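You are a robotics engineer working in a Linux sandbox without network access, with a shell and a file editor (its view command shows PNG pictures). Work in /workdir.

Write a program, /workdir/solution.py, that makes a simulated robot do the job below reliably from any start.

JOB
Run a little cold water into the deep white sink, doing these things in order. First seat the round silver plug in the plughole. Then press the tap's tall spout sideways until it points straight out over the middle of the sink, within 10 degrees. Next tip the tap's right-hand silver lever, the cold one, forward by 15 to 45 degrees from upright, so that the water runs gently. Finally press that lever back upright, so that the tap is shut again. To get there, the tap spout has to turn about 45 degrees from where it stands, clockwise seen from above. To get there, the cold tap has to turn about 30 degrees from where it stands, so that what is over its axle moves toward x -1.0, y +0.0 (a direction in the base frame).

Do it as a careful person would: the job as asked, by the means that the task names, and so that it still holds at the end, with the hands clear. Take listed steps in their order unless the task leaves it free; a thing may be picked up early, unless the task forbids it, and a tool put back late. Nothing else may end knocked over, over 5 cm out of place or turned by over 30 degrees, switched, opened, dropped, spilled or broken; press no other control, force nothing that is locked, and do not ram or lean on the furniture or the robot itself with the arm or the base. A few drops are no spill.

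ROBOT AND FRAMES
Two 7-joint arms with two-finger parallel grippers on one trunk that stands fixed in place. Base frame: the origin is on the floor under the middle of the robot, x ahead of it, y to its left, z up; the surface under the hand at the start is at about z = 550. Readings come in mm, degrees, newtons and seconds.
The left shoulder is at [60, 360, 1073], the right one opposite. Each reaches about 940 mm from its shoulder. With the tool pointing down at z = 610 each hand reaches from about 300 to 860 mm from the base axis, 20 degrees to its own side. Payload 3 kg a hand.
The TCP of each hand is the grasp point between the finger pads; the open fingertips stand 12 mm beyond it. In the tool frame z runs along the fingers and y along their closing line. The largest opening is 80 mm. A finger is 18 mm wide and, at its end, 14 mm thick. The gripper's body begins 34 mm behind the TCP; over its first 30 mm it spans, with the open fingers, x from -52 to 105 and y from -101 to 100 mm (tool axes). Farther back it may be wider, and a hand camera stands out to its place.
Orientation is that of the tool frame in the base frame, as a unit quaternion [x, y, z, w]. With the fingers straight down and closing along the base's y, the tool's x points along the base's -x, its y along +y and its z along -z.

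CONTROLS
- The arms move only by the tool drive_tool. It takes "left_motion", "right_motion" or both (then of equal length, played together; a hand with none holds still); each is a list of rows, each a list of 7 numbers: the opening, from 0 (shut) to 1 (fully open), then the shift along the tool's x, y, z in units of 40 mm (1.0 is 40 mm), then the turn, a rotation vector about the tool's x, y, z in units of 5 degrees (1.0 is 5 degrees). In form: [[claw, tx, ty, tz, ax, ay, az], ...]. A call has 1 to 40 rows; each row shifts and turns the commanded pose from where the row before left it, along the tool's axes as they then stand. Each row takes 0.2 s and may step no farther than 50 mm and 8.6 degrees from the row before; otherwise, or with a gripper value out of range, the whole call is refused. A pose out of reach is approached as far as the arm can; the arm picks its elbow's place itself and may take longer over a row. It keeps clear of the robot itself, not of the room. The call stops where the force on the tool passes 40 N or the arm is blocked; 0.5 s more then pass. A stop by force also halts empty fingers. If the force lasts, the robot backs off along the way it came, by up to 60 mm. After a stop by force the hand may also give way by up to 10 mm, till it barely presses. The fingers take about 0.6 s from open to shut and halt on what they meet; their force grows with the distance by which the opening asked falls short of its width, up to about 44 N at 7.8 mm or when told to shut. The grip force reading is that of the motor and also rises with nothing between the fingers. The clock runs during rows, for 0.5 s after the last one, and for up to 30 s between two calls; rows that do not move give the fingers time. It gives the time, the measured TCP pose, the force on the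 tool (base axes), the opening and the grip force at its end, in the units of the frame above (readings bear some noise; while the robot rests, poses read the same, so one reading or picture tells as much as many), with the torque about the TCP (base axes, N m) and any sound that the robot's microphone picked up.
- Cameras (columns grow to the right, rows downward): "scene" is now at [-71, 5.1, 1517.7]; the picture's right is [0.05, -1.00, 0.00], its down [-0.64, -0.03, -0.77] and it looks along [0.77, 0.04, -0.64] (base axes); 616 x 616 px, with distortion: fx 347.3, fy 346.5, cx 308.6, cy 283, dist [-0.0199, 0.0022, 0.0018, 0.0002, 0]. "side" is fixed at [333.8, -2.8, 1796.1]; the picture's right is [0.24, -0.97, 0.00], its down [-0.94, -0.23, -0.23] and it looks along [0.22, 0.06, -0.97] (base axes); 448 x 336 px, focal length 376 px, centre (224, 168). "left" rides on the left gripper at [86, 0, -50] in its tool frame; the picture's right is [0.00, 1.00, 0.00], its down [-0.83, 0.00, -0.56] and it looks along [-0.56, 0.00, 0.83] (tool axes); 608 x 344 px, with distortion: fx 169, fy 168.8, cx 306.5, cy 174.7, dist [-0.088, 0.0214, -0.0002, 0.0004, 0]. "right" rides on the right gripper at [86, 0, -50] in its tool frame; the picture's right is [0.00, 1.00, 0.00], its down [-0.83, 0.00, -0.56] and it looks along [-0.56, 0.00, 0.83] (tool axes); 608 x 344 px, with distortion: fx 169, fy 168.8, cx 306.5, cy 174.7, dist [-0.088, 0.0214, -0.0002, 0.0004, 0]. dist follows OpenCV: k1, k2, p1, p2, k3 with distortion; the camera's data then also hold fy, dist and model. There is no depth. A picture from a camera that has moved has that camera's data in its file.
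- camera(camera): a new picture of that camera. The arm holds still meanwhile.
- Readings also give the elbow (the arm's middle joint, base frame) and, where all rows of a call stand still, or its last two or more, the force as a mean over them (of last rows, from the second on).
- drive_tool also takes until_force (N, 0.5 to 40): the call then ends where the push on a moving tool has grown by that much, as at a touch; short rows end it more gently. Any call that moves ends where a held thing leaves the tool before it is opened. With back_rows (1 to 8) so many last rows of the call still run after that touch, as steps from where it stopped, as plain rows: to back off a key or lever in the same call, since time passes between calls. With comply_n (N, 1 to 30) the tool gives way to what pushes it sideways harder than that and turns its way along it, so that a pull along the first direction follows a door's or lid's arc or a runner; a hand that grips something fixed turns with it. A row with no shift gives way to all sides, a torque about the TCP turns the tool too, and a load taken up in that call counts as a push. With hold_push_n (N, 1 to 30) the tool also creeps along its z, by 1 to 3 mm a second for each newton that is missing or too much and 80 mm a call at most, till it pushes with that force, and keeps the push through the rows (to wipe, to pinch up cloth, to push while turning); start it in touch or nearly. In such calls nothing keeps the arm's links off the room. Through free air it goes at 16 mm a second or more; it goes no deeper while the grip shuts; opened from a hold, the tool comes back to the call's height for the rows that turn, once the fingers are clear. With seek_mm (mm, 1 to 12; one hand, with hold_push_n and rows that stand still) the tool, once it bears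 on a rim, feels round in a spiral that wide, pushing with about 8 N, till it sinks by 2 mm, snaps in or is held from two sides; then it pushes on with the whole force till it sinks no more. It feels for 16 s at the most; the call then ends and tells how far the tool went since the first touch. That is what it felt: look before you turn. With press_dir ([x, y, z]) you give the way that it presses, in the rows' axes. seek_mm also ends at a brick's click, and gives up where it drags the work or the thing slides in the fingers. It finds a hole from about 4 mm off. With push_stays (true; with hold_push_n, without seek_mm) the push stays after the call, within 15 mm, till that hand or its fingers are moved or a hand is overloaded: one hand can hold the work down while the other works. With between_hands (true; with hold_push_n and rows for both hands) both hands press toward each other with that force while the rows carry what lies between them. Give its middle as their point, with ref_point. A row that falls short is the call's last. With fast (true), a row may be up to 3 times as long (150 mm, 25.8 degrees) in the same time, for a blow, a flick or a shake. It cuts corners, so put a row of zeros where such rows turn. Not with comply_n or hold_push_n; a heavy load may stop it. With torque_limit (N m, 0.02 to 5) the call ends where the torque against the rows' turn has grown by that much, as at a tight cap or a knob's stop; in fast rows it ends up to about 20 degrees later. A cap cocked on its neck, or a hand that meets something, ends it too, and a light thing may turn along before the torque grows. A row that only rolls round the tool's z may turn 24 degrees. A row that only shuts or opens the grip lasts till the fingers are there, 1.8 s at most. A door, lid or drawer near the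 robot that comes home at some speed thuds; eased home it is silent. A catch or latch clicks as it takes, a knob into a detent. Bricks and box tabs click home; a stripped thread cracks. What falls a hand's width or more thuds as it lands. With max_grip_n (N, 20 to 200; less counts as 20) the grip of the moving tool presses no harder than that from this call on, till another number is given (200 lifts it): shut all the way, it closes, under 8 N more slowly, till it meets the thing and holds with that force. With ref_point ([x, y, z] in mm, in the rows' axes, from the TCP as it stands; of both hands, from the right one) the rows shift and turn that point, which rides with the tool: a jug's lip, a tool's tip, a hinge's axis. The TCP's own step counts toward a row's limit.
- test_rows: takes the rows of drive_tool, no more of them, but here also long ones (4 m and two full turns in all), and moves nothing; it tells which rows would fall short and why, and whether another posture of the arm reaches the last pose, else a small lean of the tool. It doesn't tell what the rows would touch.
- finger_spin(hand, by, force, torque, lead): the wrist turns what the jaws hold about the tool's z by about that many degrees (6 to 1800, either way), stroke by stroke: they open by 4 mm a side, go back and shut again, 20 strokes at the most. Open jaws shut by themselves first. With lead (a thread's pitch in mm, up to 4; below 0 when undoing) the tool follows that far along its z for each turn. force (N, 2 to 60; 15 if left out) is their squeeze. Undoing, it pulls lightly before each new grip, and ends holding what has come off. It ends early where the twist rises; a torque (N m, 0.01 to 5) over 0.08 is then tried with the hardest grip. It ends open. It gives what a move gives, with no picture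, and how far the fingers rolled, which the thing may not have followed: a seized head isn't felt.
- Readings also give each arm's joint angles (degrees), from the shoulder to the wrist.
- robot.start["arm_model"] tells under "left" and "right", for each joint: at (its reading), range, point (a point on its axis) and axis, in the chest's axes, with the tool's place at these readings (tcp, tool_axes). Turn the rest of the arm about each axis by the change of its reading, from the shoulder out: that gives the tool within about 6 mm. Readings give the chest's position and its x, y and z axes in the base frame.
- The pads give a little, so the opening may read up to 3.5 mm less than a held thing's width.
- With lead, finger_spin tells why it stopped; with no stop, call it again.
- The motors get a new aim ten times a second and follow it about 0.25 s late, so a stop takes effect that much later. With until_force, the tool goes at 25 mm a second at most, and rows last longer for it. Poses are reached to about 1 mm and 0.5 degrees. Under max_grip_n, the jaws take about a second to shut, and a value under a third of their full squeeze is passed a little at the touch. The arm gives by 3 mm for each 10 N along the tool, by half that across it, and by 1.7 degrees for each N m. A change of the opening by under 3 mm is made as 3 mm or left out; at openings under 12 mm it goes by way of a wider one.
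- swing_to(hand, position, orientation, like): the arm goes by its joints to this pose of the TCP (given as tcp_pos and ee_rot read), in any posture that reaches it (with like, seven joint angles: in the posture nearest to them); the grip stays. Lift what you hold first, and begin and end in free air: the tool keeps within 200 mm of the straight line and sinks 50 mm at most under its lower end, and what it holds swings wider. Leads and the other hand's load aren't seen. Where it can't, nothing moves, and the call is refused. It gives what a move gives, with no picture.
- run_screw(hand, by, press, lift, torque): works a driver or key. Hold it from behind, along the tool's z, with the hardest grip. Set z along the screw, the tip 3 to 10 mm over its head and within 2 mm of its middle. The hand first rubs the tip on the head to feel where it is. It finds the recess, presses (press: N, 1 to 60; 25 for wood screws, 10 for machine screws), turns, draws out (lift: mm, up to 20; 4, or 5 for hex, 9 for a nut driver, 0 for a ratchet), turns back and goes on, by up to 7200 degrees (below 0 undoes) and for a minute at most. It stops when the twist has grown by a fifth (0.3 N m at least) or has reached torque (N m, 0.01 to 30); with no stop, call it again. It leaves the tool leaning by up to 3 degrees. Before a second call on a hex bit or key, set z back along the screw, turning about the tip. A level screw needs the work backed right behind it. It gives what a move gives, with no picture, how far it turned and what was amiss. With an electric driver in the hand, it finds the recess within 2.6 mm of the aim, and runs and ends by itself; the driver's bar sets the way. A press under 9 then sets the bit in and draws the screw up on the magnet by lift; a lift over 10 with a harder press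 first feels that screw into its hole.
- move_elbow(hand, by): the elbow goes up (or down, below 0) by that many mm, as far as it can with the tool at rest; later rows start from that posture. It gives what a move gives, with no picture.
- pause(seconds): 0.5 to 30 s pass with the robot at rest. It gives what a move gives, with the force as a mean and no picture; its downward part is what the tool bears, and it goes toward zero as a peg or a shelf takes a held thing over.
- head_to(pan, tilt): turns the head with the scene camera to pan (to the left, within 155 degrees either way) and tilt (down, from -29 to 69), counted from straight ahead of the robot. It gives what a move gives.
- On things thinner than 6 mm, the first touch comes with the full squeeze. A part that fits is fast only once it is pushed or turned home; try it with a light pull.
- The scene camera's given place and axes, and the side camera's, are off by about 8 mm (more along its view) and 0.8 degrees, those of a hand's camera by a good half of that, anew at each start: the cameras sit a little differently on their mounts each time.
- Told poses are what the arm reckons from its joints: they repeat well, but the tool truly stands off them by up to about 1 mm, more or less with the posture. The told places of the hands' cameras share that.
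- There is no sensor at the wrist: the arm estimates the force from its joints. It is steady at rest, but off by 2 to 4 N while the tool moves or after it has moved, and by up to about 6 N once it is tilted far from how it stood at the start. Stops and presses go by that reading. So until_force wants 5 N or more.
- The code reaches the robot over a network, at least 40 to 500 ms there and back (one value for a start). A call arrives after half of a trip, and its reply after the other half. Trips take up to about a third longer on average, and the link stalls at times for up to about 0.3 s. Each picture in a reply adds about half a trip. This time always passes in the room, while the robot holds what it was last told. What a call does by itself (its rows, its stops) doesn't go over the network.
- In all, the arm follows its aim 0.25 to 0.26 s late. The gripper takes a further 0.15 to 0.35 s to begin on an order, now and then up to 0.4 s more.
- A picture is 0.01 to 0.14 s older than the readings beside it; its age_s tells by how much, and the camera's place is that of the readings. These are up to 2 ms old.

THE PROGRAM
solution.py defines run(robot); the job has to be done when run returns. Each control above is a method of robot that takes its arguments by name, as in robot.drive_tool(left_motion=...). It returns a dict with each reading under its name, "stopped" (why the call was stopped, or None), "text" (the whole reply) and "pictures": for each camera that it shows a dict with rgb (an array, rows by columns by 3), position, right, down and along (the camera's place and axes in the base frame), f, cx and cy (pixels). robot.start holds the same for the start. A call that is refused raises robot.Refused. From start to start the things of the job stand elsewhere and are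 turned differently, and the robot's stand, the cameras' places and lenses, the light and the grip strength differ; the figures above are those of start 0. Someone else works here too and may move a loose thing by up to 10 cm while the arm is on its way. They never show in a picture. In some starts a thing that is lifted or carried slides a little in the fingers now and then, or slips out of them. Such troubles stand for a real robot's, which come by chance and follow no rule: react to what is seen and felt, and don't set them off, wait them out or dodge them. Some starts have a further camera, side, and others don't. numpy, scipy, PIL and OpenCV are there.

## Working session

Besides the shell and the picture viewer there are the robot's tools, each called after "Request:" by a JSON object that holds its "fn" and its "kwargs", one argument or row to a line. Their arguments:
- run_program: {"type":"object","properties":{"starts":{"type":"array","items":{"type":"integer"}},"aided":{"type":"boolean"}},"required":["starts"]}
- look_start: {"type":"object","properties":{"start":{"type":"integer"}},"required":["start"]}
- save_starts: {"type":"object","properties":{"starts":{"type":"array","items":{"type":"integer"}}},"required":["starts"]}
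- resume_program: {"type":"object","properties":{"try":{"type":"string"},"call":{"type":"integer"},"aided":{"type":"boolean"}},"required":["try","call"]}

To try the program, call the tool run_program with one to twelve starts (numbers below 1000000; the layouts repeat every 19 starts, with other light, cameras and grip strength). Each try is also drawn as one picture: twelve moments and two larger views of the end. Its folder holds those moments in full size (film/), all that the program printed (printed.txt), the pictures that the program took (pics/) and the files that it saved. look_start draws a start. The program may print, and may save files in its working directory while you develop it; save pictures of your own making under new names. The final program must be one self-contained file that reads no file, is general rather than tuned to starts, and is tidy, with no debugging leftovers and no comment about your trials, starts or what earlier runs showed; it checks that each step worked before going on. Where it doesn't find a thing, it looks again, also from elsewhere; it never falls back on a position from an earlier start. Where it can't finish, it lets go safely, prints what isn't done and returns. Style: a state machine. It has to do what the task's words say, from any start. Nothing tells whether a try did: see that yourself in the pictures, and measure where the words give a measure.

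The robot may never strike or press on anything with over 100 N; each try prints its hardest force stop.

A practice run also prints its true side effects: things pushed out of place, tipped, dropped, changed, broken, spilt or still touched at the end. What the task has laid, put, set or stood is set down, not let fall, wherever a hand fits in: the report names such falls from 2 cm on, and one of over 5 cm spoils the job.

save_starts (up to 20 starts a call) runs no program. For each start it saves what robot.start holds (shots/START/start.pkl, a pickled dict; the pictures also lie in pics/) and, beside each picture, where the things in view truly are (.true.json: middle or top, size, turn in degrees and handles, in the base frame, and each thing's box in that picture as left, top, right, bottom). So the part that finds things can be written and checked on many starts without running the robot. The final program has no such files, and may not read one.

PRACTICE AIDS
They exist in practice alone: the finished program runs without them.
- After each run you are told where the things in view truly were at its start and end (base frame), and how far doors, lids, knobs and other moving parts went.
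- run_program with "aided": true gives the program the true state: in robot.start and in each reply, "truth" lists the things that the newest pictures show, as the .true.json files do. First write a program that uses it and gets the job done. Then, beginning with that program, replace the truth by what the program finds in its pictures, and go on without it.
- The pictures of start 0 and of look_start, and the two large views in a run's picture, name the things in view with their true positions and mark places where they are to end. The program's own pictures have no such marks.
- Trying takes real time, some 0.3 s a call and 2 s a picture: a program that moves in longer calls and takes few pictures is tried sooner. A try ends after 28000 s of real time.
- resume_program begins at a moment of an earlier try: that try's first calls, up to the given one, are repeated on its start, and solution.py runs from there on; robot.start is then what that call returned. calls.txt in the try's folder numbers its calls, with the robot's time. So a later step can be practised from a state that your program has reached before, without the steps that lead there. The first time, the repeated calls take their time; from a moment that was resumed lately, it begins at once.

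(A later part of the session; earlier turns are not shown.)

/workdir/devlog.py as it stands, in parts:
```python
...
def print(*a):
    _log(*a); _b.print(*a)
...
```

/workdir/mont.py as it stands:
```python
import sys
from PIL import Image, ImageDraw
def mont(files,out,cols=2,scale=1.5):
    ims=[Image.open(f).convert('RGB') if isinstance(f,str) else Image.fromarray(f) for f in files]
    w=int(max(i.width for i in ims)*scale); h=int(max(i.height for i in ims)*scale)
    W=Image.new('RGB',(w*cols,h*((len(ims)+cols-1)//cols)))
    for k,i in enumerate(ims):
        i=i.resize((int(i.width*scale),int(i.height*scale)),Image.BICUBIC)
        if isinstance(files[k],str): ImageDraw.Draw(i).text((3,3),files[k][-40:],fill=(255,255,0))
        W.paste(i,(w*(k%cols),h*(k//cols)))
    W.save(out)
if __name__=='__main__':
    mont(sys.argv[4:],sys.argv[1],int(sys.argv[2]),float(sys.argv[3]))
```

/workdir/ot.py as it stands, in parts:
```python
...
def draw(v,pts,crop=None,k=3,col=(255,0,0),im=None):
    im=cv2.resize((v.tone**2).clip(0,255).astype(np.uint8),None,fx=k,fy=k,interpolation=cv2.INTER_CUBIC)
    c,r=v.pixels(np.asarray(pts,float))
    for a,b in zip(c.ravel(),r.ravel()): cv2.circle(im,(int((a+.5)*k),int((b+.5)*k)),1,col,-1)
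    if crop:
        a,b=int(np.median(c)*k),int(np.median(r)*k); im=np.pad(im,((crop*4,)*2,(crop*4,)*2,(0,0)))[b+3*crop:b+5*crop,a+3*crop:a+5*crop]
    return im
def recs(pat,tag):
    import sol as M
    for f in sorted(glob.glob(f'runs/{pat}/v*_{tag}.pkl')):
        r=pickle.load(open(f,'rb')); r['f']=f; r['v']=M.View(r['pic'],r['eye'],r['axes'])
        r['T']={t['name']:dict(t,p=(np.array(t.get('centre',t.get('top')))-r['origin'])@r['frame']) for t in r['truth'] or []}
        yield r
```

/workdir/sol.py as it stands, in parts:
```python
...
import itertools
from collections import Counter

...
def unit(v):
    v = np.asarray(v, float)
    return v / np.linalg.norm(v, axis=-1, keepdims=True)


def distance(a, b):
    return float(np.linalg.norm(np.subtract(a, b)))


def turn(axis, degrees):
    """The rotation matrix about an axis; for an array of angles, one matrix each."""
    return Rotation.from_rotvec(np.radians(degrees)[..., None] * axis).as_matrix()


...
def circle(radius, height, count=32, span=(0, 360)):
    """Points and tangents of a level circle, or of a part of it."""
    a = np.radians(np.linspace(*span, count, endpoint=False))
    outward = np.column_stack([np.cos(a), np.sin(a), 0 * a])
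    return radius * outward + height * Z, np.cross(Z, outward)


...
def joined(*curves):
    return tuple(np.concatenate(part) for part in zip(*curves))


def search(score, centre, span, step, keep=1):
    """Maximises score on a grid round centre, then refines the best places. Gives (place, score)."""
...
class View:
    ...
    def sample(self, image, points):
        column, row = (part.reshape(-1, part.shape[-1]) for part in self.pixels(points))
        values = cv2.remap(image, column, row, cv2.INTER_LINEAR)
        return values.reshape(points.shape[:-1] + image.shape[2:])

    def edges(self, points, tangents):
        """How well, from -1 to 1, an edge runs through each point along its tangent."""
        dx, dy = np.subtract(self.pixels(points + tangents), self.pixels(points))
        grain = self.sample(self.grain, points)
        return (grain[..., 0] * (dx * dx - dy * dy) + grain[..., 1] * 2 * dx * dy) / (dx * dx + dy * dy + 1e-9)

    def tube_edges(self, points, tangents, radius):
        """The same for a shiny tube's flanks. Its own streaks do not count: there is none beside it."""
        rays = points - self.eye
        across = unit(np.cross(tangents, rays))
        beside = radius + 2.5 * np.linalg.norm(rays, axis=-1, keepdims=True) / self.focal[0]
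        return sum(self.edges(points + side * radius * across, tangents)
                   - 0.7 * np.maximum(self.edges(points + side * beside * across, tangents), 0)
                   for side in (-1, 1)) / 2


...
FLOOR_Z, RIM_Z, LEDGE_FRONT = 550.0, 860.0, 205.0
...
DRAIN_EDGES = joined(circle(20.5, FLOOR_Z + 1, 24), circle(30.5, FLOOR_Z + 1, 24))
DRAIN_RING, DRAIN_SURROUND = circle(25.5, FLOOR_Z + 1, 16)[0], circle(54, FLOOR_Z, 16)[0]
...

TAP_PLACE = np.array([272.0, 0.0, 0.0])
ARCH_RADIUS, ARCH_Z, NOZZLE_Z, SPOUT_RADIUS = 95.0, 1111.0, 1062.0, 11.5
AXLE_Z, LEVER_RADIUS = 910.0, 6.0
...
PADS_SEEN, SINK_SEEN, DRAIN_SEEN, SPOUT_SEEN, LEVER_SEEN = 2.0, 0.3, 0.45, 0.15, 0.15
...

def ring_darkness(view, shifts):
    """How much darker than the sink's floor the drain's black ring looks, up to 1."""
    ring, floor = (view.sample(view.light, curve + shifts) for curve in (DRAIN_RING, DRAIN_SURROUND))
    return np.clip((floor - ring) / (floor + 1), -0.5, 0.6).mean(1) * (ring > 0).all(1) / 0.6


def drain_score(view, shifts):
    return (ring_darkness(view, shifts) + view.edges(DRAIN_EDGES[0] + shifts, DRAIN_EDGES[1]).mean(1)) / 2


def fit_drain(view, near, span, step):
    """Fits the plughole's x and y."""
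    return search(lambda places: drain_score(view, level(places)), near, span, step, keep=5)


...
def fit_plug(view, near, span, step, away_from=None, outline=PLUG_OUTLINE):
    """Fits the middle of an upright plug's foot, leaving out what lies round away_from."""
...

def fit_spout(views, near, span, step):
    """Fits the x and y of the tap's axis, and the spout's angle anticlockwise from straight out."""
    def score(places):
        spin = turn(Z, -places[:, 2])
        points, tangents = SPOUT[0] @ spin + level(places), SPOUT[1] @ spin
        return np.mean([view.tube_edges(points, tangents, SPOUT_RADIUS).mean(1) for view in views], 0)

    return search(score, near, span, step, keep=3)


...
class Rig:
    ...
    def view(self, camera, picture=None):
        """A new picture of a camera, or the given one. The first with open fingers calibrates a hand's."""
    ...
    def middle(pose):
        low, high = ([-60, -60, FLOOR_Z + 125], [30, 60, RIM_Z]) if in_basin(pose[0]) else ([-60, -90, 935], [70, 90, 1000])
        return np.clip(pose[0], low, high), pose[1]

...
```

Request:
{"fn": "run_program", "kwargs": {
  "starts": [27,28,29,30,31,32,33,34,35,36],
  "aided": true
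}}

```text
start 27: the program ran to its end; ended at 28 s after 17 calls; force stops 0; side effects: deep sink drain plug was dropped, not set down; picture: runs/013_start27/film.png
truly, at the start (base frame, mm): plug middle [834.0, 220.0, 873.0], turned -90.0 degrees; deep sink plug hole top [565.0, 0.0, 550.0], turned -90.0 degrees; tap spout middle [782.0, -55.0, 1130.0], turned to 45.0 degrees (shut 0.0, open 60.0); cold tap middle [837.0, -64.0, 931.0], turned to -0.0 degrees (shut 0.0, open 85.0); hot tap middle [837.0, 63.0, 931.0], turned to 0.0 degrees (shut 0.0, open 85.0); mangle pressure screw middle [870.0, -530.0, 1201.0], turned to 0.0 degrees (shut 0.0, open 270.0); mangle roller yoke middle [870.0, -530.0, 1092.0], slid to 0.0 (shut 0.0, open 4.0)
truly, at the end (base frame, mm): plug middle [686.0, 172.0, 563.0], turned -57.0 degrees; deep sink plug hole top [565.0, 0.0, 550.0], turned -90.0 degrees; tap spout middle [782.0, -55.0, 1130.0], turned to 45.0 degrees (shut 0.0, open 60.0); cold tap middle [837.0, -64.0, 931.0], turned to -0.0 degrees (shut 0.0, open 85.0); hot tap middle [837.0, 63.0, 931.0], turned to 0.0 degrees (shut 0.0, open 85.0); mangle pressure screw middle [870.0, -530.0, 1201.0], turned to 0.0 degrees (shut 0.0, open 270.0); heated airer switch middle [677.0, 330.0, 1416.0], turned to -10.0 degrees (shut -10.0, open 10.0); mangle roller yoke middle [870.0, -530.0, 1092.0], slid to 0.0 (shut 0.0, open 4.0)
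truly, parts that move: tap spout turns from 0 (shut) to 60 (open) degrees: 45 at the start, 45 to 45 on the way, 45 at the end; cold tap turns from 0 (shut) to 85 (open) degrees: -0 at the start, -0 to -0 on the way, -0 at the end; hot tap turns from 0 (shut) to 85 (open) degrees: 0 at the start, 0 to 0 on the way, 0 at the end; mangle pressure screw turns from 0 (shut) to 270 (open) degrees: 0 at the start, 0 to 0 on the way, 0 at the end; mangle roller yoke slides from 0 (shut) to 4 (open) mm: 0 at the start, 0 to 0 on the way, 0 at the end; heated airer switch turns from -10 (shut) to 10 (open) degrees: -10 at the start, -10 to -10 on the way, -10 at the end
drop 15 188 [124. 174. 563.] tilt 0

start 28: the program ran to its end; ended at 28 s after 17 calls; force stops 0; side effects: deep sink drain plug was dropped, not set down; picture: runs/013_start28/film.png
truly, at the start (base frame, mm): plug middle [734.0, 170.0, 873.0], turned -90.0 degrees; deep sink plug hole top [465.0, -50.0, 550.0], turned -90.0 degrees; tap spout middle [682.0, -105.0, 1130.0], turned to 45.0 degrees (shut 0.0, open 60.0); cold tap middle [737.0, -114.0, 931.0], turned to -0.0 degrees (shut 0.0, open 85.0); heated airer switch middle [577.0, 280.0, 1416.0], turned to -10.0 degrees (shut -10.0, open 10.0); hot tap middle [737.0, 13.0, 931.0], turned to 0.0 degrees (shut 0.0, open 85.0)
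truly, at the end (base frame, mm): plug middle [598.0, 164.0, 563.0], turned -35.0 degrees; deep sink plug hole top [465.0, -50.0, 550.0], turned -90.0 degrees; tap spout middle [682.0, -105.0, 1130.0], turned to 45.0 degrees (shut 0.0, open 60.0); cold tap middle [737.0, -114.0, 931.0], turned to -0.0 degrees (shut 0.0, open 85.0); hot tap middle [737.0, 13.0, 931.0], turned to 0.0 degrees (shut 0.0, open 85.0); mangle pressure screw middle [770.0, -580.0, 1201.0], turned to 0.0 degrees (shut 0.0, open 270.0); heated airer switch middle [577.0, 280.0, 1416.0], turned to -10.0 degrees (shut -10.0, open 10.0); mangle roller yoke middle [770.0, -580.0, 1092.0], slid to 0.0 (shut 0.0, open 4.0)
truly, parts that move: tap spout turns from 0 (shut) to 60 (open) degrees: 45 at the start, 45 to 45 on the way, 45 at the end; cold tap turns from 0 (shut) to 85 (open) degrees: -0 at the start, -0 to -0 on the way, -0 at the end; heated airer switch turns from -10 (shut) to 10 (open) degrees: -10 at the start, -10 to -10 on the way, -10 at the end; hot tap turns from 0 (shut) to 85 (open) degrees: 0 at the start, 0 to 0 on the way, 0 at the end; mangle pressure screw turns from 0 (shut) to 270 (open) degrees: 0 at the start, 0 to 0 on the way, 0 at the end; mangle roller yoke slides from 0 (shut) to 4 (open) mm: 0 at the start, 0 to 0 on the way, 0 at the end
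drop 55 201 [139. 218. 563.] tilt 0

start 29: the program ran to its end; ended at 26 s after 17 calls; force stops 0; side effects: deep sink drain plug tipped; deep sink drain plug was dropped, not set down; picture: runs/013_start29/film.png
truly, at the start (base frame, mm): plug middle [734.0, 220.0, 873.0], turned -90.0 degrees; deep sink plug hole top [465.0, 0.0, 550.0], turned -90.0 degrees; tap spout middle [682.0, -55.0, 1130.0], turned to 45.0 degrees (shut 0.0, open 60.0); cold tap middle [737.0, -64.0, 931.0], turned to -0.0 degrees (shut 0.0, open 85.0); mangle pressure screw middle [770.0, -530.0, 1201.0], turned to 0.0 degrees (shut 0.0, open 270.0); mangle roller yoke middle [770.0, -530.0, 1092.0], slid to 0.0 (shut 0.0, open 4.0); mangle top roller middle [770.0, -530.0, 1052.0], turned to 0.0 degrees (shut 0.0, open 360.0)
truly, at the end (base frame, mm): plug middle [482.0, 183.0, 567.0], turned -111.0 degrees; deep sink plug hole top [465.0, 0.0, 550.0], turned -90.0 degrees; tap spout middle [682.0, -55.0, 1130.0], turned to 45.0 degrees (shut 0.0, open 60.0); cold tap middle [737.0, -64.0, 931.0], turned to -0.0 degrees (shut 0.0, open 85.0); hot tap middle [737.0, 64.0, 931.0], turned to 0.0 degrees (shut 0.0, open 85.0); mangle pressure screw middle [770.0, -530.0, 1201.0], turned to 0.0 degrees (shut 0.0, open 270.0); mangle roller yoke middle [770.0, -530.0, 1092.0], slid to 0.0 (shut 0.0, open 4.0); mangle top roller middle [770.0, -530.0, 1052.0], turned to 0.0 degrees (shut 0.0, open 360.0)
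truly, parts that move: tap spout turns from 0 (shut) to 60 (open) degrees: 45 at the start, 45 to 45 on the way, 45 at the end; cold tap turns from 0 (shut) to 85 (open) degrees: -0 at the start, -0 to -0 on the way, -0 at the end; mangle pressure screw turns from 0 (shut) to 270 (open) degrees: 0 at the start, 0 to 0 on the way, 0 at the end; mangle roller yoke slides from 0 (shut) to 4 (open) mm: 0 at the start, 0 to 0 on the way, 0 at the end; mangle top roller turns from 0 (shut) to 360 (open) degrees: 0 at the start, 0 to 0 on the way, 0 at the end; hot tap turns from 0 (shut) to 85 (open) degrees: 0 at the start, 0 to 0 on the way, 0 at the end
drop 15 182 [ 19. 189. 567.] tilt 139

start 30: the program ran to its end; ended at 46 s after 24 calls; force stops 0; side effects: deep sink drain plug tipped; deep sink drain plug was dropped, not set down; picture: runs/013_start30/film.png
truly, at the start (base frame, mm): plug middle [784.0, 120.0, 873.0], turned -90.0 degrees; deep sink plug hole top [515.0, -100.0, 550.0], turned -90.0 degrees; tap spout middle [732.0, -155.0, 1130.0], turned to 45.0 degrees (shut 0.0, open 60.0); cold tap middle [787.0, -164.0, 931.0], turned to -0.0 degrees (shut 0.0, open 85.0)
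truly, at the end (base frame, mm): plug middle [517.0, 6.0, 563.0], turned -73.0 degrees; deep sink plug hole top [515.0, -100.0, 550.0], turned -90.0 degrees; tap spout middle [732.0, -155.0, 1130.0], turned to 45.0 degrees (shut 0.0, open 60.0); cold tap middle [787.0, -164.0, 931.0], turned to -0.0 degrees (shut 0.0, open 85.0); hot tap middle [787.0, -37.0, 931.0], turned to 0.0 degrees (shut 0.0, open 85.0); mangle pressure screw middle [820.0, -630.0, 1201.0], turned to 0.0 degrees (shut 0.0, open 270.0); mangle roller yoke middle [820.0, -630.0, 1092.0], slid to 0.0 (shut 0.0, open 4.0)
truly, parts that move: tap spout turns from 0 (shut) to 60 (open) degrees: 45 at the start, 45 to 45 on the way, 45 at the end; cold tap turns from 0 (shut) to 85 (open) degrees: -0 at the start, -0 to -0 on the way, -0 at the end; mangle pressure screw turns from 0 (shut) to 270 (open) degrees: 0 at the start, 0 to 0 on the way, 0 at the end; mangle roller yoke slides from 0 (shut) to 4 (open) mm: 0 at the start, 0 to 0 on the way, 0 at the end; hot tap turns from 0 (shut) to 85 (open) degrees: 0 at the start, 0 to 0 on the way, 0 at the end
drop 55 193 [  7. 109. 563.] tilt 180

start 31: the program ran to its end; ended at 87 s after 51 calls; force stops 0; side effects: deep sink drain plug tipped; deep sink drain plug was dropped, not set down; picture: runs/013_start31/film.png
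truly, at the start (base frame, mm): plug middle [734.0, 220.0, 873.0], turned -90.0 degrees; deep sink plug hole top [465.0, 0.0, 550.0], turned -90.0 degrees; tap spout middle [682.0, -55.0, 1130.0], turned to 45.0 degrees (shut 0.0, open 60.0); cold tap middle [737.0, -64.0, 931.0], turned to -0.0 degrees (shut 0.0, open 85.0); mangle pressure screw middle [770.0, -530.0, 1201.0], turned to 0.0 degrees (shut 0.0, open 270.0); carousel peg middle [766.0, -510.0, 1545.0], turned to -0.0 degrees (shut 0.0, open 17.0); mangle roller yoke middle [770.0, -530.0, 1092.0], slid to 0.0 (shut 0.0, open 4.0); mangle top roller middle [770.0, -530.0, 1052.0], turned to 0.0 degrees (shut 0.0, open 360.0); carousel peg middle [780.0, -573.0, 1545.0], turned to -0.0 degrees (shut 0.0, open 17.0)
truly, at the end (base frame, mm): plug middle [614.0, 101.0, 567.0], turned 50.0 degrees; deep sink plug hole top [465.0, 0.0, 550.0], turned -90.0 degrees; tap spout middle [682.0, -55.0, 1130.0], turned to 45.0 degrees (shut 0.0, open 60.0); cold tap middle [737.0, -64.0, 931.0], turned to -0.0 degrees (shut 0.0, open 85.0); hot tap middle [737.0, 64.0, 931.0], turned to 0.0 degrees (shut 0.0, open 85.0); mangle roller yoke middle [770.0, -530.0, 1092.0], slid to 0.0 (shut 0.0, open 4.0)
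truly, parts that move: tap spout turns from 0 (shut) to 60 (open) degrees: 45 at the start, 45 to 45 on the way, 45 at the end; cold tap turns from 0 (shut) to 85 (open) degrees: -0 at the start, -0 to -0 on the way, -0 at the end; mangle pressure screw turns from 0 (shut) to 270 (open) degrees: 0 at the start, 0 to 0 on the way, 0 at the end; carousel peg turns from 0 (shut) to 17 (open) degrees: -0 at the start, -0 to -0 on the way, -0 at the end; mangle roller yoke slides from 0 (shut) to 4 (open) mm: 0 at the start, 0 to 0 on the way, 0 at the end; mangle top roller turns from 0 (shut) to 360 (open) degrees: 0 at the start, 0 to 0 on the way, 0 at the end; carousel peg turns from 0 (shut) to 17 (open) degrees: -0 at the start, -0 to -0 on the way, -0 at the end; hot tap turns from 0 (shut) to 85 (open) degrees: 0 at the start, 0 to 0 on the way, 0 at the end
The plug is seated, 1.5 mm from the middle.
drop 55 193 [119.  65. 563.] tilt 0
drop 15 180 [149. 101. 567.] tilt 139

start 32: the program ran to its end; ended at 28 s after 17 calls; force stops 0; side effects: deep sink drain plug was dropped, not set down; picture: runs/013_start32/film.png
truly, at the start (base frame, mm): plug middle [734.0, 220.0, 873.0], turned -90.0 degrees; deep sink plug hole top [465.0, 0.0, 550.0], turned -90.0 degrees; tap spout middle [682.0, -55.0, 1130.0], turned to 45.0 degrees (shut 0.0, open 60.0); cold tap middle [737.0, -64.0, 931.0], turned to -0.0 degrees (shut 0.0, open 85.0); mangle pressure screw middle [770.0, -530.0, 1201.0], turned to 0.0 degrees (shut 0.0, open 270.0); mangle roller yoke middle [770.0, -530.0, 1092.0], slid to 0.0 (shut 0.0, open 4.0); mangle top roller middle [770.0, -530.0, 1052.0], turned to 0.0 degrees (shut 0.0, open 360.0)
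truly, at the end (base frame, mm): plug middle [610.0, 185.0, 563.0], turned 21.0 degrees; deep sink plug hole top [465.0, 0.0, 550.0], turned -90.0 degrees; tap spout middle [682.0, -55.0, 1130.0], turned to 45.0 degrees (shut 0.0, open 60.0); cold tap middle [737.0, -64.0, 931.0], turned to -0.0 degrees (shut 0.0, open 85.0); hot tap middle [737.0, 63.0, 931.0], turned to 0.0 degrees (shut 0.0, open 85.0); mangle pressure screw middle [770.0, -530.0, 1201.0], turned to 0.0 degrees (shut 0.0, open 270.0); heated airer switch middle [577.0, 330.0, 1416.0], turned to -10.0 degrees (shut -10.0, open 10.0); mangle roller yoke middle [770.0, -530.0, 1092.0], slid to 0.0 (shut 0.0, open 4.0)
truly, parts that move: tap spout turns from 0 (shut) to 60 (open) degrees: 45 at the start, 45 to 45 on the way, 45 at the end; cold tap turns from 0 (shut) to 85 (open) degrees: -0 at the start, -0 to -0 on the way, -0 at the end; mangle pressure screw turns from 0 (shut) to 270 (open) degrees: 0 at the start, 0 to 0 on the way, 0 at the end; mangle roller yoke slides from 0 (shut) to 4 (open) mm: 0 at the start, 0 to 0 on the way, 0 at the end; mangle top roller turns from 0 (shut) to 360 (open) degrees: 0 at the start, 0 to 0 on the way, 0 at the end; hot tap turns from 0 (shut) to 85 (open) degrees: 0 at the start, 0 to 0 on the way, 0 at the end; heated airer switch turns from -10 (shut) to 10 (open) degrees: -10 at the start, -10 to -10 on the way, -10 at the end
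drop 15 203 [151. 187. 563.] tilt 0

start 33: the program ran to its end; ended at 94 s after 50 calls; force stops 0; side effects: deep sink drain plug tipped; deep sink drain plug was dropped, not set down; picture: runs/013_start33/film.png
truly, at the start (base frame, mm): plug middle [734.0, 220.0, 873.0], turned -90.0 degrees; deep sink plug hole top [465.0, 0.0, 550.0], turned -90.0 degrees; tap spout middle [682.0, -55.0, 1130.0], turned to 45.0 degrees (shut 0.0, open 60.0); cold tap middle [737.0, -64.0, 931.0], turned to -0.0 degrees (shut 0.0, open 85.0); mangle pressure screw middle [770.0, -530.0, 1201.0], turned to 0.0 degrees (shut 0.0, open 270.0); carousel peg middle [765.0, -510.0, 1545.0], turned to -0.0 degrees (shut 0.0, open 17.0); mangle roller yoke middle [770.0, -530.0, 1092.0], slid to 0.0 (shut 0.0, open 4.0); mangle top roller middle [770.0, -530.0, 1052.0], turned to 0.0 degrees (shut 0.0, open 360.0); carousel peg middle [780.0, -573.0, 1545.0], turned to -0.0 degrees (shut 0.0, open 17.0); hand towel middle [830.0, 561.0, 1312.0], its own corners [[821.0, 696.0, 1179.0], [815.0, 418.0, 1195.0], [848.0, 433.0, 1184.0], [835.0, 701.0, 1201.0]], 7% lying open
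truly, at the end (base frame, mm): plug middle [424.0, 105.0, 567.0], turned 112.0 degrees; deep sink plug hole top [465.0, 0.0, 550.0], turned -90.0 degrees; tap spout middle [682.0, -55.0, 1130.0], turned to 45.0 degrees (shut 0.0, open 60.0); cold tap middle [737.0, -64.0, 931.0], turned to -0.0 degrees (shut 0.0, open 85.0); hot tap middle [737.0, 63.0, 931.0], turned to 0.0 degrees (shut 0.0, open 85.0); mangle roller yoke middle [770.0, -530.0, 1092.0], slid to 0.0 (shut 0.0, open 4.0)
truly, parts that move: tap spout turns from 0 (shut) to 60 (open) degrees: 45 at the start, 45 to 45 on the way, 45 at the end; cold tap turns from 0 (shut) to 85 (open) degrees: -0 at the start, -0 to -0 on the way, -0 at the end; mangle pressure screw turns from 0 (shut) to 270 (open) degrees: 0 at the start, 0 to 0 on the way, 0 at the end; carousel peg turns from 0 (shut) to 17 (open) degrees: -0 at the start, -0 to -0 on the way, -0 at the end; mangle roller yoke slides from 0 (shut) to 4 (open) mm: 0 at the start, 0 to 0 on the way, 0 at the end; mangle top roller turns from 0 (shut) to 360 (open) degrees: 0 at the start, 0 to 0 on the way, 0 at the end; carousel peg turns from 0 (shut) to 17 (open) degrees: -0 at the start, -0 to -0 on the way, -0 at the end; hot tap turns from 0 (shut) to 85 (open) degrees: 0 at the start, 0 to 0 on the way, 0 at the end
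drop 55 201 [-89. 186. 563.] tilt 0
The plug is seated, 2.1 mm from the middle.
drop 55 206 [-39. 103. 567.] tilt 140

start 34: the program ran to its end; ended at 13 s after 7 calls; force stops 0; side effects: none; picture: runs/013_start34/film.png
truly, at the start (base frame, mm): plug middle [734.0, 270.0, 873.0], turned -90.0 degrees; deep sink plug hole top [465.0, 50.0, 550.0], turned -90.0 degrees; tap spout middle [682.0, -5.0, 1130.0], turned to 45.0 degrees (shut 0.0, open 60.0); cold tap middle [737.0, -14.0, 931.0], turned to -0.0 degrees (shut 0.0, open 85.0); mangle pressure screw middle [770.0, -480.0, 1201.0], turned to 0.0 degrees (shut 0.0, open 270.0); mangle roller yoke middle [770.0, -480.0, 1092.0], slid to 0.0 (shut 0.0, open 4.0); mangle top roller middle [770.0, -480.0, 1052.0], turned to 0.0 degrees (shut 0.0, open 360.0); carousel peg middle [780.0, -398.0, 1545.0], turned to -0.0 degrees (shut 0.0, open 17.0); carousel peg middle [820.0, -347.0, 1545.0], turned to -0.0 degrees (shut 0.0, open 17.0); mangle crank middle [770.0, -493.0, 995.0], turned to -0.0 degrees (shut 0.0, open 360.0); hot tap middle [737.0, 113.0, 931.0], turned to 0.0 degrees (shut 0.0, open 85.0)
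truly, at the end (base frame, mm): plug middle [736.0, 266.0, 874.0], turned -88.0 degrees; deep sink plug hole top [465.0, 50.0, 550.0], turned -90.0 degrees; tap spout middle [682.0, -5.0, 1130.0], turned to 45.0 degrees (shut 0.0, open 60.0); cold tap middle [737.0, -14.0, 931.0], turned to -0.0 degrees (shut 0.0, open 85.0); hot tap middle [737.0, 113.0, 931.0], turned to 0.0 degrees (shut 0.0, open 85.0); mangle pressure screw middle [770.0, -480.0, 1201.0], turned to 0.0 degrees (shut 0.0, open 270.0); mangle roller yoke middle [770.0, -480.0, 1092.0], slid to 0.0 (shut 0.0, open 4.0)
truly, parts that move: tap spout turns from 0 (shut) to 60 (open) degrees: 45 at the start, 45 to 45 on the way, 45 at the end; cold tap turns from 0 (shut) to 85 (open) degrees: -0 at the start, -0 to -0 on the way, -0 at the end; mangle pressure screw turns from 0 (shut) to 270 (open) degrees: 0 at the start, 0 to 0 on the way, 0 at the end; mangle roller yoke slides from 0 (shut) to 4 (open) mm: 0 at the start, 0 to 0 on the way, 0 at the end; mangle top roller turns from 0 (shut) to 360 (open) degrees: 0 at the start, 0 to 0 on the way, 0 at the end; carousel peg turns from 0 (shut) to 17 (open) degrees: -0 at the start, -0 to -0 on the way, -0 at the end; carousel peg turns from 0 (shut) to 17 (open) degrees: -0 at the start, -0 to -0 on the way, -0 at the end; mangle crank turns from 0 (shut) to 360 (open) degrees: -0 at the start, -0 to -0 on the way, -0 at the end
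the left hand was stopped on its way

start 35: the program ran to its end; ended at 28 s after 16 calls; force stops 0; side effects: deep sink drain plug tipped; deep sink drain plug was dropped, not set down; picture: runs/013_start35/film.png
truly, at the start (base frame, mm): plug middle [734.0, 220.0, 873.0], turned -90.0 degrees; deep sink plug hole top [465.0, 0.0, 550.0], turned -90.0 degrees; tap spout middle [682.0, -55.0, 1130.0], turned to 45.0 degrees (shut 0.0, open 60.0); cold tap middle [737.0, -64.0, 931.0], turned to -0.0 degrees (shut 0.0, open 85.0); mangle pressure screw middle [770.0, -530.0, 1201.0], turned to 0.0 degrees (shut 0.0, open 270.0); mangle roller yoke middle [770.0, -530.0, 1092.0], slid to 0.0 (shut 0.0, open 4.0); hot tap middle [737.0, 64.0, 931.0], turned to 0.0 degrees (shut 0.0, open 85.0); mangle top roller middle [770.0, -530.0, 1052.0], turned to 0.0 degrees (shut 0.0, open 360.0); carousel peg middle [820.0, -397.0, 1545.0], turned to -0.0 degrees (shut 0.0, open 17.0); carousel peg middle [780.0, -447.0, 1545.0], turned to -0.0 degrees (shut 0.0, open 17.0)
truly, at the end (base frame, mm): plug middle [501.0, 226.0, 567.0], turned 53.0 degrees; deep sink plug hole top [465.0, 0.0, 550.0], turned -90.0 degrees; tap spout middle [682.0, -55.0, 1130.0], turned to 45.0 degrees (shut 0.0, open 60.0); cold tap middle [737.0, -64.0, 931.0], turned to -0.0 degrees (shut 0.0, open 85.0); hot tap middle [737.0, 64.0, 931.0], turned to 0.0 degrees (shut 0.0, open 85.0); mangle pressure screw middle [770.0, -530.0, 1201.0], turned to 0.0 degrees (shut 0.0, open 270.0); mangle roller yoke middle [770.0, -530.0, 1092.0], slid to 0.0 (shut 0.0, open 4.0)
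truly, parts that move: tap spout turns from 0 (shut) to 60 (open) degrees: 45 at the start, 45 to 45 on the way, 45 at the end; cold tap turns from 0 (shut) to 85 (open) degrees: -0 at the start, -0 to -0 on the way, -0 at the end; mangle pressure screw turns from 0 (shut) to 270 (open) degrees: 0 at the start, 0 to 0 on the way, 0 at the end; mangle roller yoke slides from 0 (shut) to 4 (open) mm: 0 at the start, 0 to 0 on the way, 0 at the end; hot tap turns from 0 (shut) to 85 (open) degrees: 0 at the start, 0 to 0 on the way, 0 at the end; mangle top roller turns from 0 (shut) to 360 (open) degrees: 0 at the start, 0 to 0 on the way, 0 at the end; carousel peg turns from 0 (shut) to 17 (open) degrees: -0 at the start, -0 to -0 on the way, -0 at the end; carousel peg turns from 0 (shut) to 17 (open) degrees: -0 at the start, -0 to -0 on the way, -0 at the end
drop 15 205 [ 39. 229. 567.] tilt 139

start 36: the program ran to its end; ended at 32 s after 16 calls; force stops 0; side effects: deep sink drain plug tipped; deep sink drain plug was dropped, not set down; picture: runs/013_start36/film.png
truly, at the start (base frame, mm): plug middle [784.0, 270.0, 873.0], turned -90.0 degrees; deep sink plug hole top [515.0, 50.0, 550.0], turned -90.0 degrees; tap spout middle [732.0, -5.0, 1130.0], turned to 45.0 degrees (shut 0.0, open 60.0); cold tap middle [787.0, -14.0, 931.0], turned to -0.0 degrees (shut 0.0, open 85.0); heated airer switch middle [627.0, 380.0, 1416.0], turned to -10.0 degrees (shut -10.0, open 10.0)
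truly, at the end (base frame, mm): plug middle [464.0, 268.0, 567.0], turned 73.0 degrees; deep sink plug hole top [515.0, 50.0, 550.0], turned -90.0 degrees; tap spout middle [732.0, -5.0, 1130.0], turned to 45.0 degrees (shut 0.0, open 60.0); cold tap middle [787.0, -14.0, 931.0], turned to -0.0 degrees (shut 0.0, open 85.0); mangle pressure screw middle [820.0, -480.0, 1201.0], turned to 0.0 degrees (shut 0.0, open 270.0); hot tap middle [787.0, 113.0, 931.0], turned to 0.0 degrees (shut 0.0, open 85.0); mangle roller yoke middle [820.0, -480.0, 1092.0], slid to 0.0 (shut 0.0, open 4.0)
truly, parts that move: tap spout turns from 0 (shut) to 60 (open) degrees: 45 at the start, 45 to 45 on the way, 45 at the end; cold tap turns from 0 (shut) to 85 (open) degrees: -0 at the start, -0 to -0 on the way, -0 at the end; heated airer switch turns from -10 (shut) to 10 (open) degrees: -10 at the start, -10 to -10 on the way, -10 at the end; mangle pressure screw turns from 0 (shut) to 270 (open) degrees: 0 at the start, 0 to 0 on the way, 0 at the end; mangle roller yoke slides from 0 (shut) to 4 (open) mm: 0 at the start, 0 to 0 on the way, 0 at the end; hot tap turns from 0 (shut) to 85 (open) degrees: 0 at the start, 0 to 0 on the way, 0 at the end
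drop 15 201 [-56. 218. 567.] tilt 140
```

```bash
cd /workdir; cat > /tmp/d.py <<'EOF'
import sys; sys.path.insert(0,'/workdir')
from ot import *
ims=[]
for r in list(recs('013_*','run'))+list(recs('009_*','run')):
    if 'plug' not in r['T']: print(r['f'],'no plug'); continue
    t=r['T']['plug']; 
    if t['tilt']<15: continue
    far=r['pose'][0][2]>800
    if not far: print(r['f'],t['p'].round(1),t['tilt'],{k:v for k,v in t.items() if k in('handles','size','foot_top_z','axis','up')},r['origin'])
    ims.append(draw(r['v'],[t['p']],crop=110,k=5 if far else 2))
while len(ims)%6: ims.append(ims[0]*0)
cv2.imwrite('my/toppled.png',np.vstack([np.hstack(ims[i:i+6]) for i in range(0,len(ims),6)])[...,::-1])
EOF
python /tmp/d.py
```

```text
runs/013_start29/v08_run.pkl [ 18.8 188.5 567. ] 139 {'size': [68.0, 68.0, 27.0], 'foot_top_z': [529.0, 605.0], 'handles': [[482.0, 177.0, 560.0]]} [464.0625  -5.625    0.    ]
runs/013_start30/v10_run.pkl [  7.2 108.9 563. ] 180 {'size': [68.0, 68.0, 27.0], 'foot_top_z': [550.0, 577.0], 'handles': [[517.0, 6.0, 554.0]]} [ 510.1875 -102.875     0.    ]
runs/013_start31/v15_run.pkl [149.1 100.7 567. ] 139 {'size': [68.0, 68.0, 27.0], 'foot_top_z': [529.0, 605.0], 'handles': [[612.0, 96.0, 560.0]]} [463.5625   2.25     0.    ]
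runs/013_start33/v14_run.pkl [-39.  103.3 567. ] 140 {'size': [68.0, 68.0, 27.0], 'foot_top_z': [526.0, 608.0], 'handles': [[421.0, 100.0, 560.0]]} [463.25   1.75   0.  ]
runs/013_start35/v08_run.pkl [ 38.6 228.5 567. ] 139 {'size': [68.0, 68.0, 27.0], 'foot_top_z': [529.0, 605.0], 'handles': [[503.0, 232.0, 560.0]]} [462.9375  -2.625    0.    ]
runs/013_start36/v08_run.pkl [-56.  217.6 567. ] 140 {'size': [68.0, 68.0, 27.0], 'foot_top_z': [535.0, 599.0], 'handles': [[469.0, 267.0, 560.0]]} [518.8125  50.0625   0.    ]
```

View /workdir/my/toppled.png

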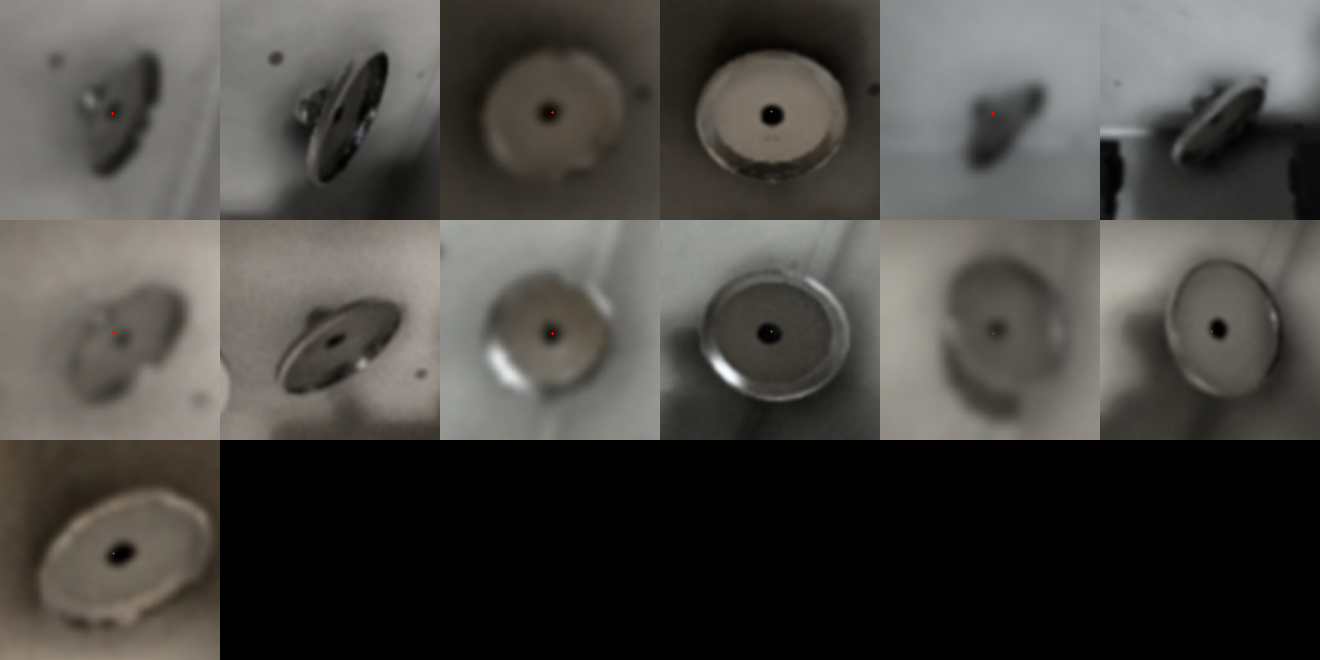

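```bash
cd /workdir; python - <<'EOF'
p=open('parts/p1.py').read()
p=p.replace("from collections import Counter","from collections import Counter, namedtuple")
p=p.replace('''    def tube_edges(''','''    def darkness(self, points, surround):
        """How much darker, up to 1, some points look than as many others beside them."""
        inside, outside = self.sample(self.light, points), self.sample(self.light, surround)
        return np.clip((outside - inside) / (outside + 1), -0.5, 0.6).mean(1) * (inside > 0).all(1) / 0.6

    def tube_edges(''')
open('parts/p1.py','w').write(p)
p=open('parts/p2.py').read()
a=p.index('def ring_darkness'); b=p.index('def fit_drain')
p=p[:a]+'''def drain_score(view, shifts):
    dark_ring = view.darkness(DRAIN_RING + shifts, DRAIN_SURROUND + shifts)
    return (dark_ring + view.edges(DRAIN_EDGES[0] + shifts, DRAIN_EDGES[1]).mean(1)) / 2


'''+p[b:]
p=p.replace('''
TAP_PLACE =''','''# Toppled, it leans on its knob or stands on it, and shows its underside with a black dot in the middle.
LEANING, UPSIDE_DOWN, TOPPLED_HEIGHT = 140.0, 180.0, 27.0
UNDERSIDE_OUTLINE = joined(circle(34, 3, 32), circle(5, 0, 8))
DOT, DOT_SURROUND = circle(1.5, 0, 6)[0], circle(13, 0, 6)[0]

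TAP_PLACE =''')
p=p.replace('''def fit_spout''','''def fit_toppled_plug(view, near, span, step, tilt, away_from=None):
    """Fits a toppled plug: the middle of its foot, and the heading of its knob."""
    def score(places):
        spin, feet = turn(Y, -tilt) @ turn(Z, -places[:, 3]), places[:, None, :3]
        values = 0.8 * view.edges(UNDERSIDE_OUTLINE[0] @ spin + feet, UNDERSIDE_OUTLINE[1] @ spin).mean(1)
        values += 0.2 * view.darkness(DOT @ spin + feet, DOT_SURROUND @ spin + feet)
        if away_from is not None:
            values[np.linalg.norm((feet[:, 0] - away_from)[:, :2], axis=1) < 30] = -1
        return values

    return search(score, [*near, 0], [*span, 168 * (tilt < 180)], [step, step, step, 24], keep=5)


def fit_spout''')
open('parts/p2.py','w').write(p)
EOF
sh mk.sh dev; cat > tp.py <<'EOF'
from ot import *
import sol as M
from sol import *
R=[r for pat,tag in(('013_*','run'),('009_*','run'),('013_*','find_plug'),('012_*','find_plug'),('013_*','grasp_plug'),('012_*','grasp_plug')) for r in recs(pat,tag)]
for r in R:
    if 'plug' not in r['T']: continue
    t=r['T']['plug']; v=r['v']; p=t['p']
    if p[2]>800 and r['tag']!='find_plug': continue
    u=unit(np.array(t['handles'][0])-t['centre'])@r['frame'] if t['tilt']>15 else Z
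    foot=p-13.5*u; t0=time.time()
    far=r['pose'][0][2]>800
    c,sp,st=([-32,0,FLOOR_Z],[192,228,0],3) if far else ([*foot[:2],FLOOR_Z],[30,30,0],2)
    d,ds=fit_drain(v,[0,0],20,2); aw=np.append(d,550) if ds>DRAIN_SEEN else None
    a=fit_plug(v,c,sp,st,aw); c2=np.add(c,[0,0,27]); b=fit_toppled_plug(v,c2,sp,st+1,140,aw); cc=fit_toppled_plug(v,c2,sp,st,180,aw)
    f=lambda x:f'{x[1]:.2f} e{distance(x[0][:2],foot[:2]):4.0f}'
    print(r['f'][5:20],'far ' if far else 'near',foot.round(),t['tilt'],'| up',f(a),'| lean',f(b),f"az {(b[0][3]-np.degrees(np.arctan2(u[1],u[0]))+180)%360-180:4.0f}",'| inv',f(cc),f'drain {ds:.2f} t{time.time()-t0:.1f}')
EOF
python tp.py
```

```text
013_start29/v07 far  [ 19. 197. 577.] 139 | up 0.29 e  12 | lean 0.46 e   2 az    0 | inv 0.34 e  14 drain 0.89 t0.8
013_start29/v08 near [ 19. 197. 577.] 139 | up 0.16 e  30 | lean 0.54 e   4 az    9 | inv 0.24 e   4 drain 0.92 t0.1
013_start30/v09 far  [  7. 109. 576.] 180 | up 0.39 e   6 | lean 0.64 e   7 az   34 | inv 0.58 e   6 drain 0.85 t0.7
013_start30/v10 near [  7. 109. 576.] 180 | up 0.46 e   7 | lean 0.62 e   4 az   -3 | inv 0.55 e   6 drain 0.93 t0.1
013_start31/v14 far  [152. 108. 578.] 139 | up 0.18 e 132 | lean 0.41 e   6 az    5 | inv 0.20 e 209 drain 0.76 t0.7
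013_start31/v15 near [152. 108. 578.] 139 | up 0.16 e  38 | lean 0.34 e  20 az  -42 | inv 0.25 e  34 drain 0.71 t0.1
013_start33/v13 far  [-35. 111. 577.] 140 | up 0.27 e  20 | lean 0.37 e   6 az  -35 | inv 0.34 e   7 drain 0.73 t0.8
013_start33/v14 near [-35. 111. 577.] 140 | up 0.19 e  27 | lean 0.40 e   8 az  -38 | inv 0.23 e  12 drain 0.87 t0.1
013_start35/v07 far  [ 36. 220. 577.] 139 | up 0.27 e  16 | lean 0.58 e   2 az  -71 | inv 0.47 e   2 drain 0.86 t0.7
013_start35/v08 near [ 36. 220. 577.] 139 | up 0.26 e  18 | lean 0.73 e   2 az  -25 | inv 0.44 e   2 drain 0.92 t0.1
013_start36/v07 far  [-64. 219. 578.] 140 | up 0.28 e  12 | lean 0.46 e   7 az  129 | inv 0.36 e   7 drain 0.74 t0.7
013_start36/v08 near [-64. 219. 578.] 140 | up 0.21 e  17 | lean 0.57 e   6 az    8 | inv 0.41 e   6 drain 0.87 t0.1
009_start12/v07 far  [-136.  161.  578.] 140 | up 0.32 e   9 | lean 0.62 e   7 az -141 | inv 0.53 e   8 drain 0.93 t0.7
013_start27/v07 far  [124. 174. 550.] 0 | up 0.54 e   3 | lean 0.46 e   6 az   14 | inv 0.41 e   6 drain 0.93 t0.8
013_start28/v07 far  [139. 218. 550.] 0 | up 0.51 e   8 | lean 0.35 e  12 az   26 | inv 0.35 e  13 drain 0.91 t0.8
013_start30/v07 far  [275. 222. 860.] 0 | up 0.20 e 430 | lean 0.30 e 453 az   80 | inv 0.24 e 319 drain 0.93 t0.8
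013_start31/v07 far  [249. 166. 860.] 0 | up 0.20 e 224 | lean 0.33 e 275 az -106 | inv 0.24 e 283 drain 0.81 t0.7
013_start31/v12 far  [119.  65. 550.] 0 | up 0.51 e   2 | lean 0.34 e  20 az  -30 | inv 0.41 e  16 drain 0.71 t0.7
013_start32/v07 far  [151. 187. 550.] 0 | up 0.53 e   3 | lean 0.40 e  13 az   60 | inv 0.39 e  11 drain 0.80 t0.8
013_start33/v07 far  [-89. 186. 549.] 0 | up 0.19 e 478 | lean 0.31 e 190 az -120 | inv 0.22 e 189 drain 0.81 t0.7
013_start33/v08 far  [-89. 186. 549.] 0 | up 0.44 e   3 | lean 0.34 e  14 az  128 | inv 0.31 e  11 drain 0.71 t0.7
012_start20/v07 far  [275. 226. 860.] 0 | up 0.18 e 511 | lean 0.31 e 482 az   86 | inv 0.25 e 313 drain 0.78 t0.7
012_start23/v07 far  [-131.  128.  550.] 0 | up 0.18 e 203 | lean 0.31 e 436 az   87 | inv 0.22 e 180 drain 0.88 t0.7
012_start23/v08 far  [-131.  128.  550.] 0 | up 0.47 e   3 | lean 0.35 e  17 az  111 | inv 0.27 e  16 drain 0.78 t0.7
012_start26/v07 far  [266. 223. 860.] 0 | up 0.18 e 282 | lean 0.37 e 331 az -138 | inv 0.25 e 331 drain 0.88 t0.7
013_start31/v11 near [  0.  -0. 550.] 0 | up 0.48 e   1 | lean 0.41 e  15 az   16 | inv 0.50 e  17 drain 0.24 t0.1
013_start31/v13 near [119.  65. 550.] 0 | up 0.48 e   0 | lean 0.46 e  35 az -180 | inv 0.26 e  13 drain 0.20 t0.1
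013_start33/v09 near [-89. 186. 549.] 0 | up 0.51 e   0 | lean 0.28 e  14 az  168 | inv 0.23 e   8 drain 0.03 t0.1
013_start33/v12 near [  5.  -3. 550.] 0 | up 0.55 e   1 | lean 0.43 e  16 az   38 | inv 0.50 e  15 drain 0.19 t0.1
012_start23/v09 near [-131.  128.  550.] 0 | up 0.48 e   2 | lean 0.29 e  22 az  168 | inv 0.28 e  23 drain 0.00 t0.1
```

```bash
cd /workdir; cat > tp2.py <<'EOF'
from ot import *
from sol import *
R=[r for r in recs('013_*','run') if r['pose'][0][2]<800]
ims=[]
for r in R:
    t=r['T']['plug']; v=r['v']; p=t['p']; print(r['f'],{k:x for k,x in t.items() if k not in('p','box')},v.eye.round())
    u=unit(np.array(t['handles'][0])-t['centre'])@r['frame']; az=np.degrees(np.arctan2(u[1],u[0])); S=turn(Z,az)@turn(Y,t['tilt'])
    foot=p-13.5*S[:,2]
    pts=np.vstack([circle(34,3,40)[0],[[0,0,0]],[[0,0,13.5]],circle(8.8,26,10)[0]])@S.T+foot
    ims.append(draw(v,pts,crop=220,k=5))
cv2.imwrite('my/toppled2.png',np.vstack([np.hstack(ims[i:i+3]) for i in range(0,6,3)])[...,::-1])
EOF
python tp2.py
```

```text
runs/013_start29/v08_run.pkl {'name': 'plug', 'centre': [482.0, 183.0, 567.0], 'size': [68.0, 68.0, 27.0], 'yaw': -111.0, 'tilt': 139, 'foot_top_z': [529.0, 605.0], 'handles': [[482.0, 177.0, 560.0]]} [-60. 110. 703.]
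runs/013_start30/v10_run.pkl {'name': 'plug', 'centre': [517.0, 6.0, 563.0], 'size': [68.0, 68.0, 27.0], 'yaw': -73.0, 'tilt': 180, 'foot_top_z': [550.0, 577.0], 'handles': [[517.0, 6.0, 554.0]]} [-75. 110. 702.]
runs/013_start31/v15_run.pkl {'name': 'plug', 'centre': [614.0, 101.0, 567.0], 'size': [68.0, 68.0, 27.0], 'yaw': 50.0, 'tilt': 139, 'foot_top_z': [529.0, 605.0], 'handles': [[612.0, 96.0, 560.0]]} [ -3. 101. 706.]
runs/013_start33/v14_run.pkl {'name': 'plug', 'centre': [424.0, 105.0, 567.0], 'size': [68.0, 68.0, 27.0], 'yaw': 112.0, 'tilt': 140, 'foot_top_z': [526.0, 608.0], 'handles': [[421.0, 100.0, 560.0]]} [-124.  101.  707.]
runs/013_start35/v08_run.pkl {'name': 'plug', 'centre': [501.0, 226.0, 567.0], 'size': [68.0, 68.0, 27.0], 'yaw': 53.0, 'tilt': 139, 'foot_top_z': [529.0, 605.0], 'handles': [[503.0, 232.0, 560.0]]} [-51. 115. 716.]
runs/013_start36/v08_run.pkl {'name': 'plug', 'centre': [464.0, 268.0, 567.0], 'size': [68.0, 68.0, 27.0], 'yaw': 73.0, 'tilt': 140, 'foot_top_z': [535.0, 599.0], 'handles': [[469.0, 267.0, 560.0]]} [-144.  112.  713.]
```

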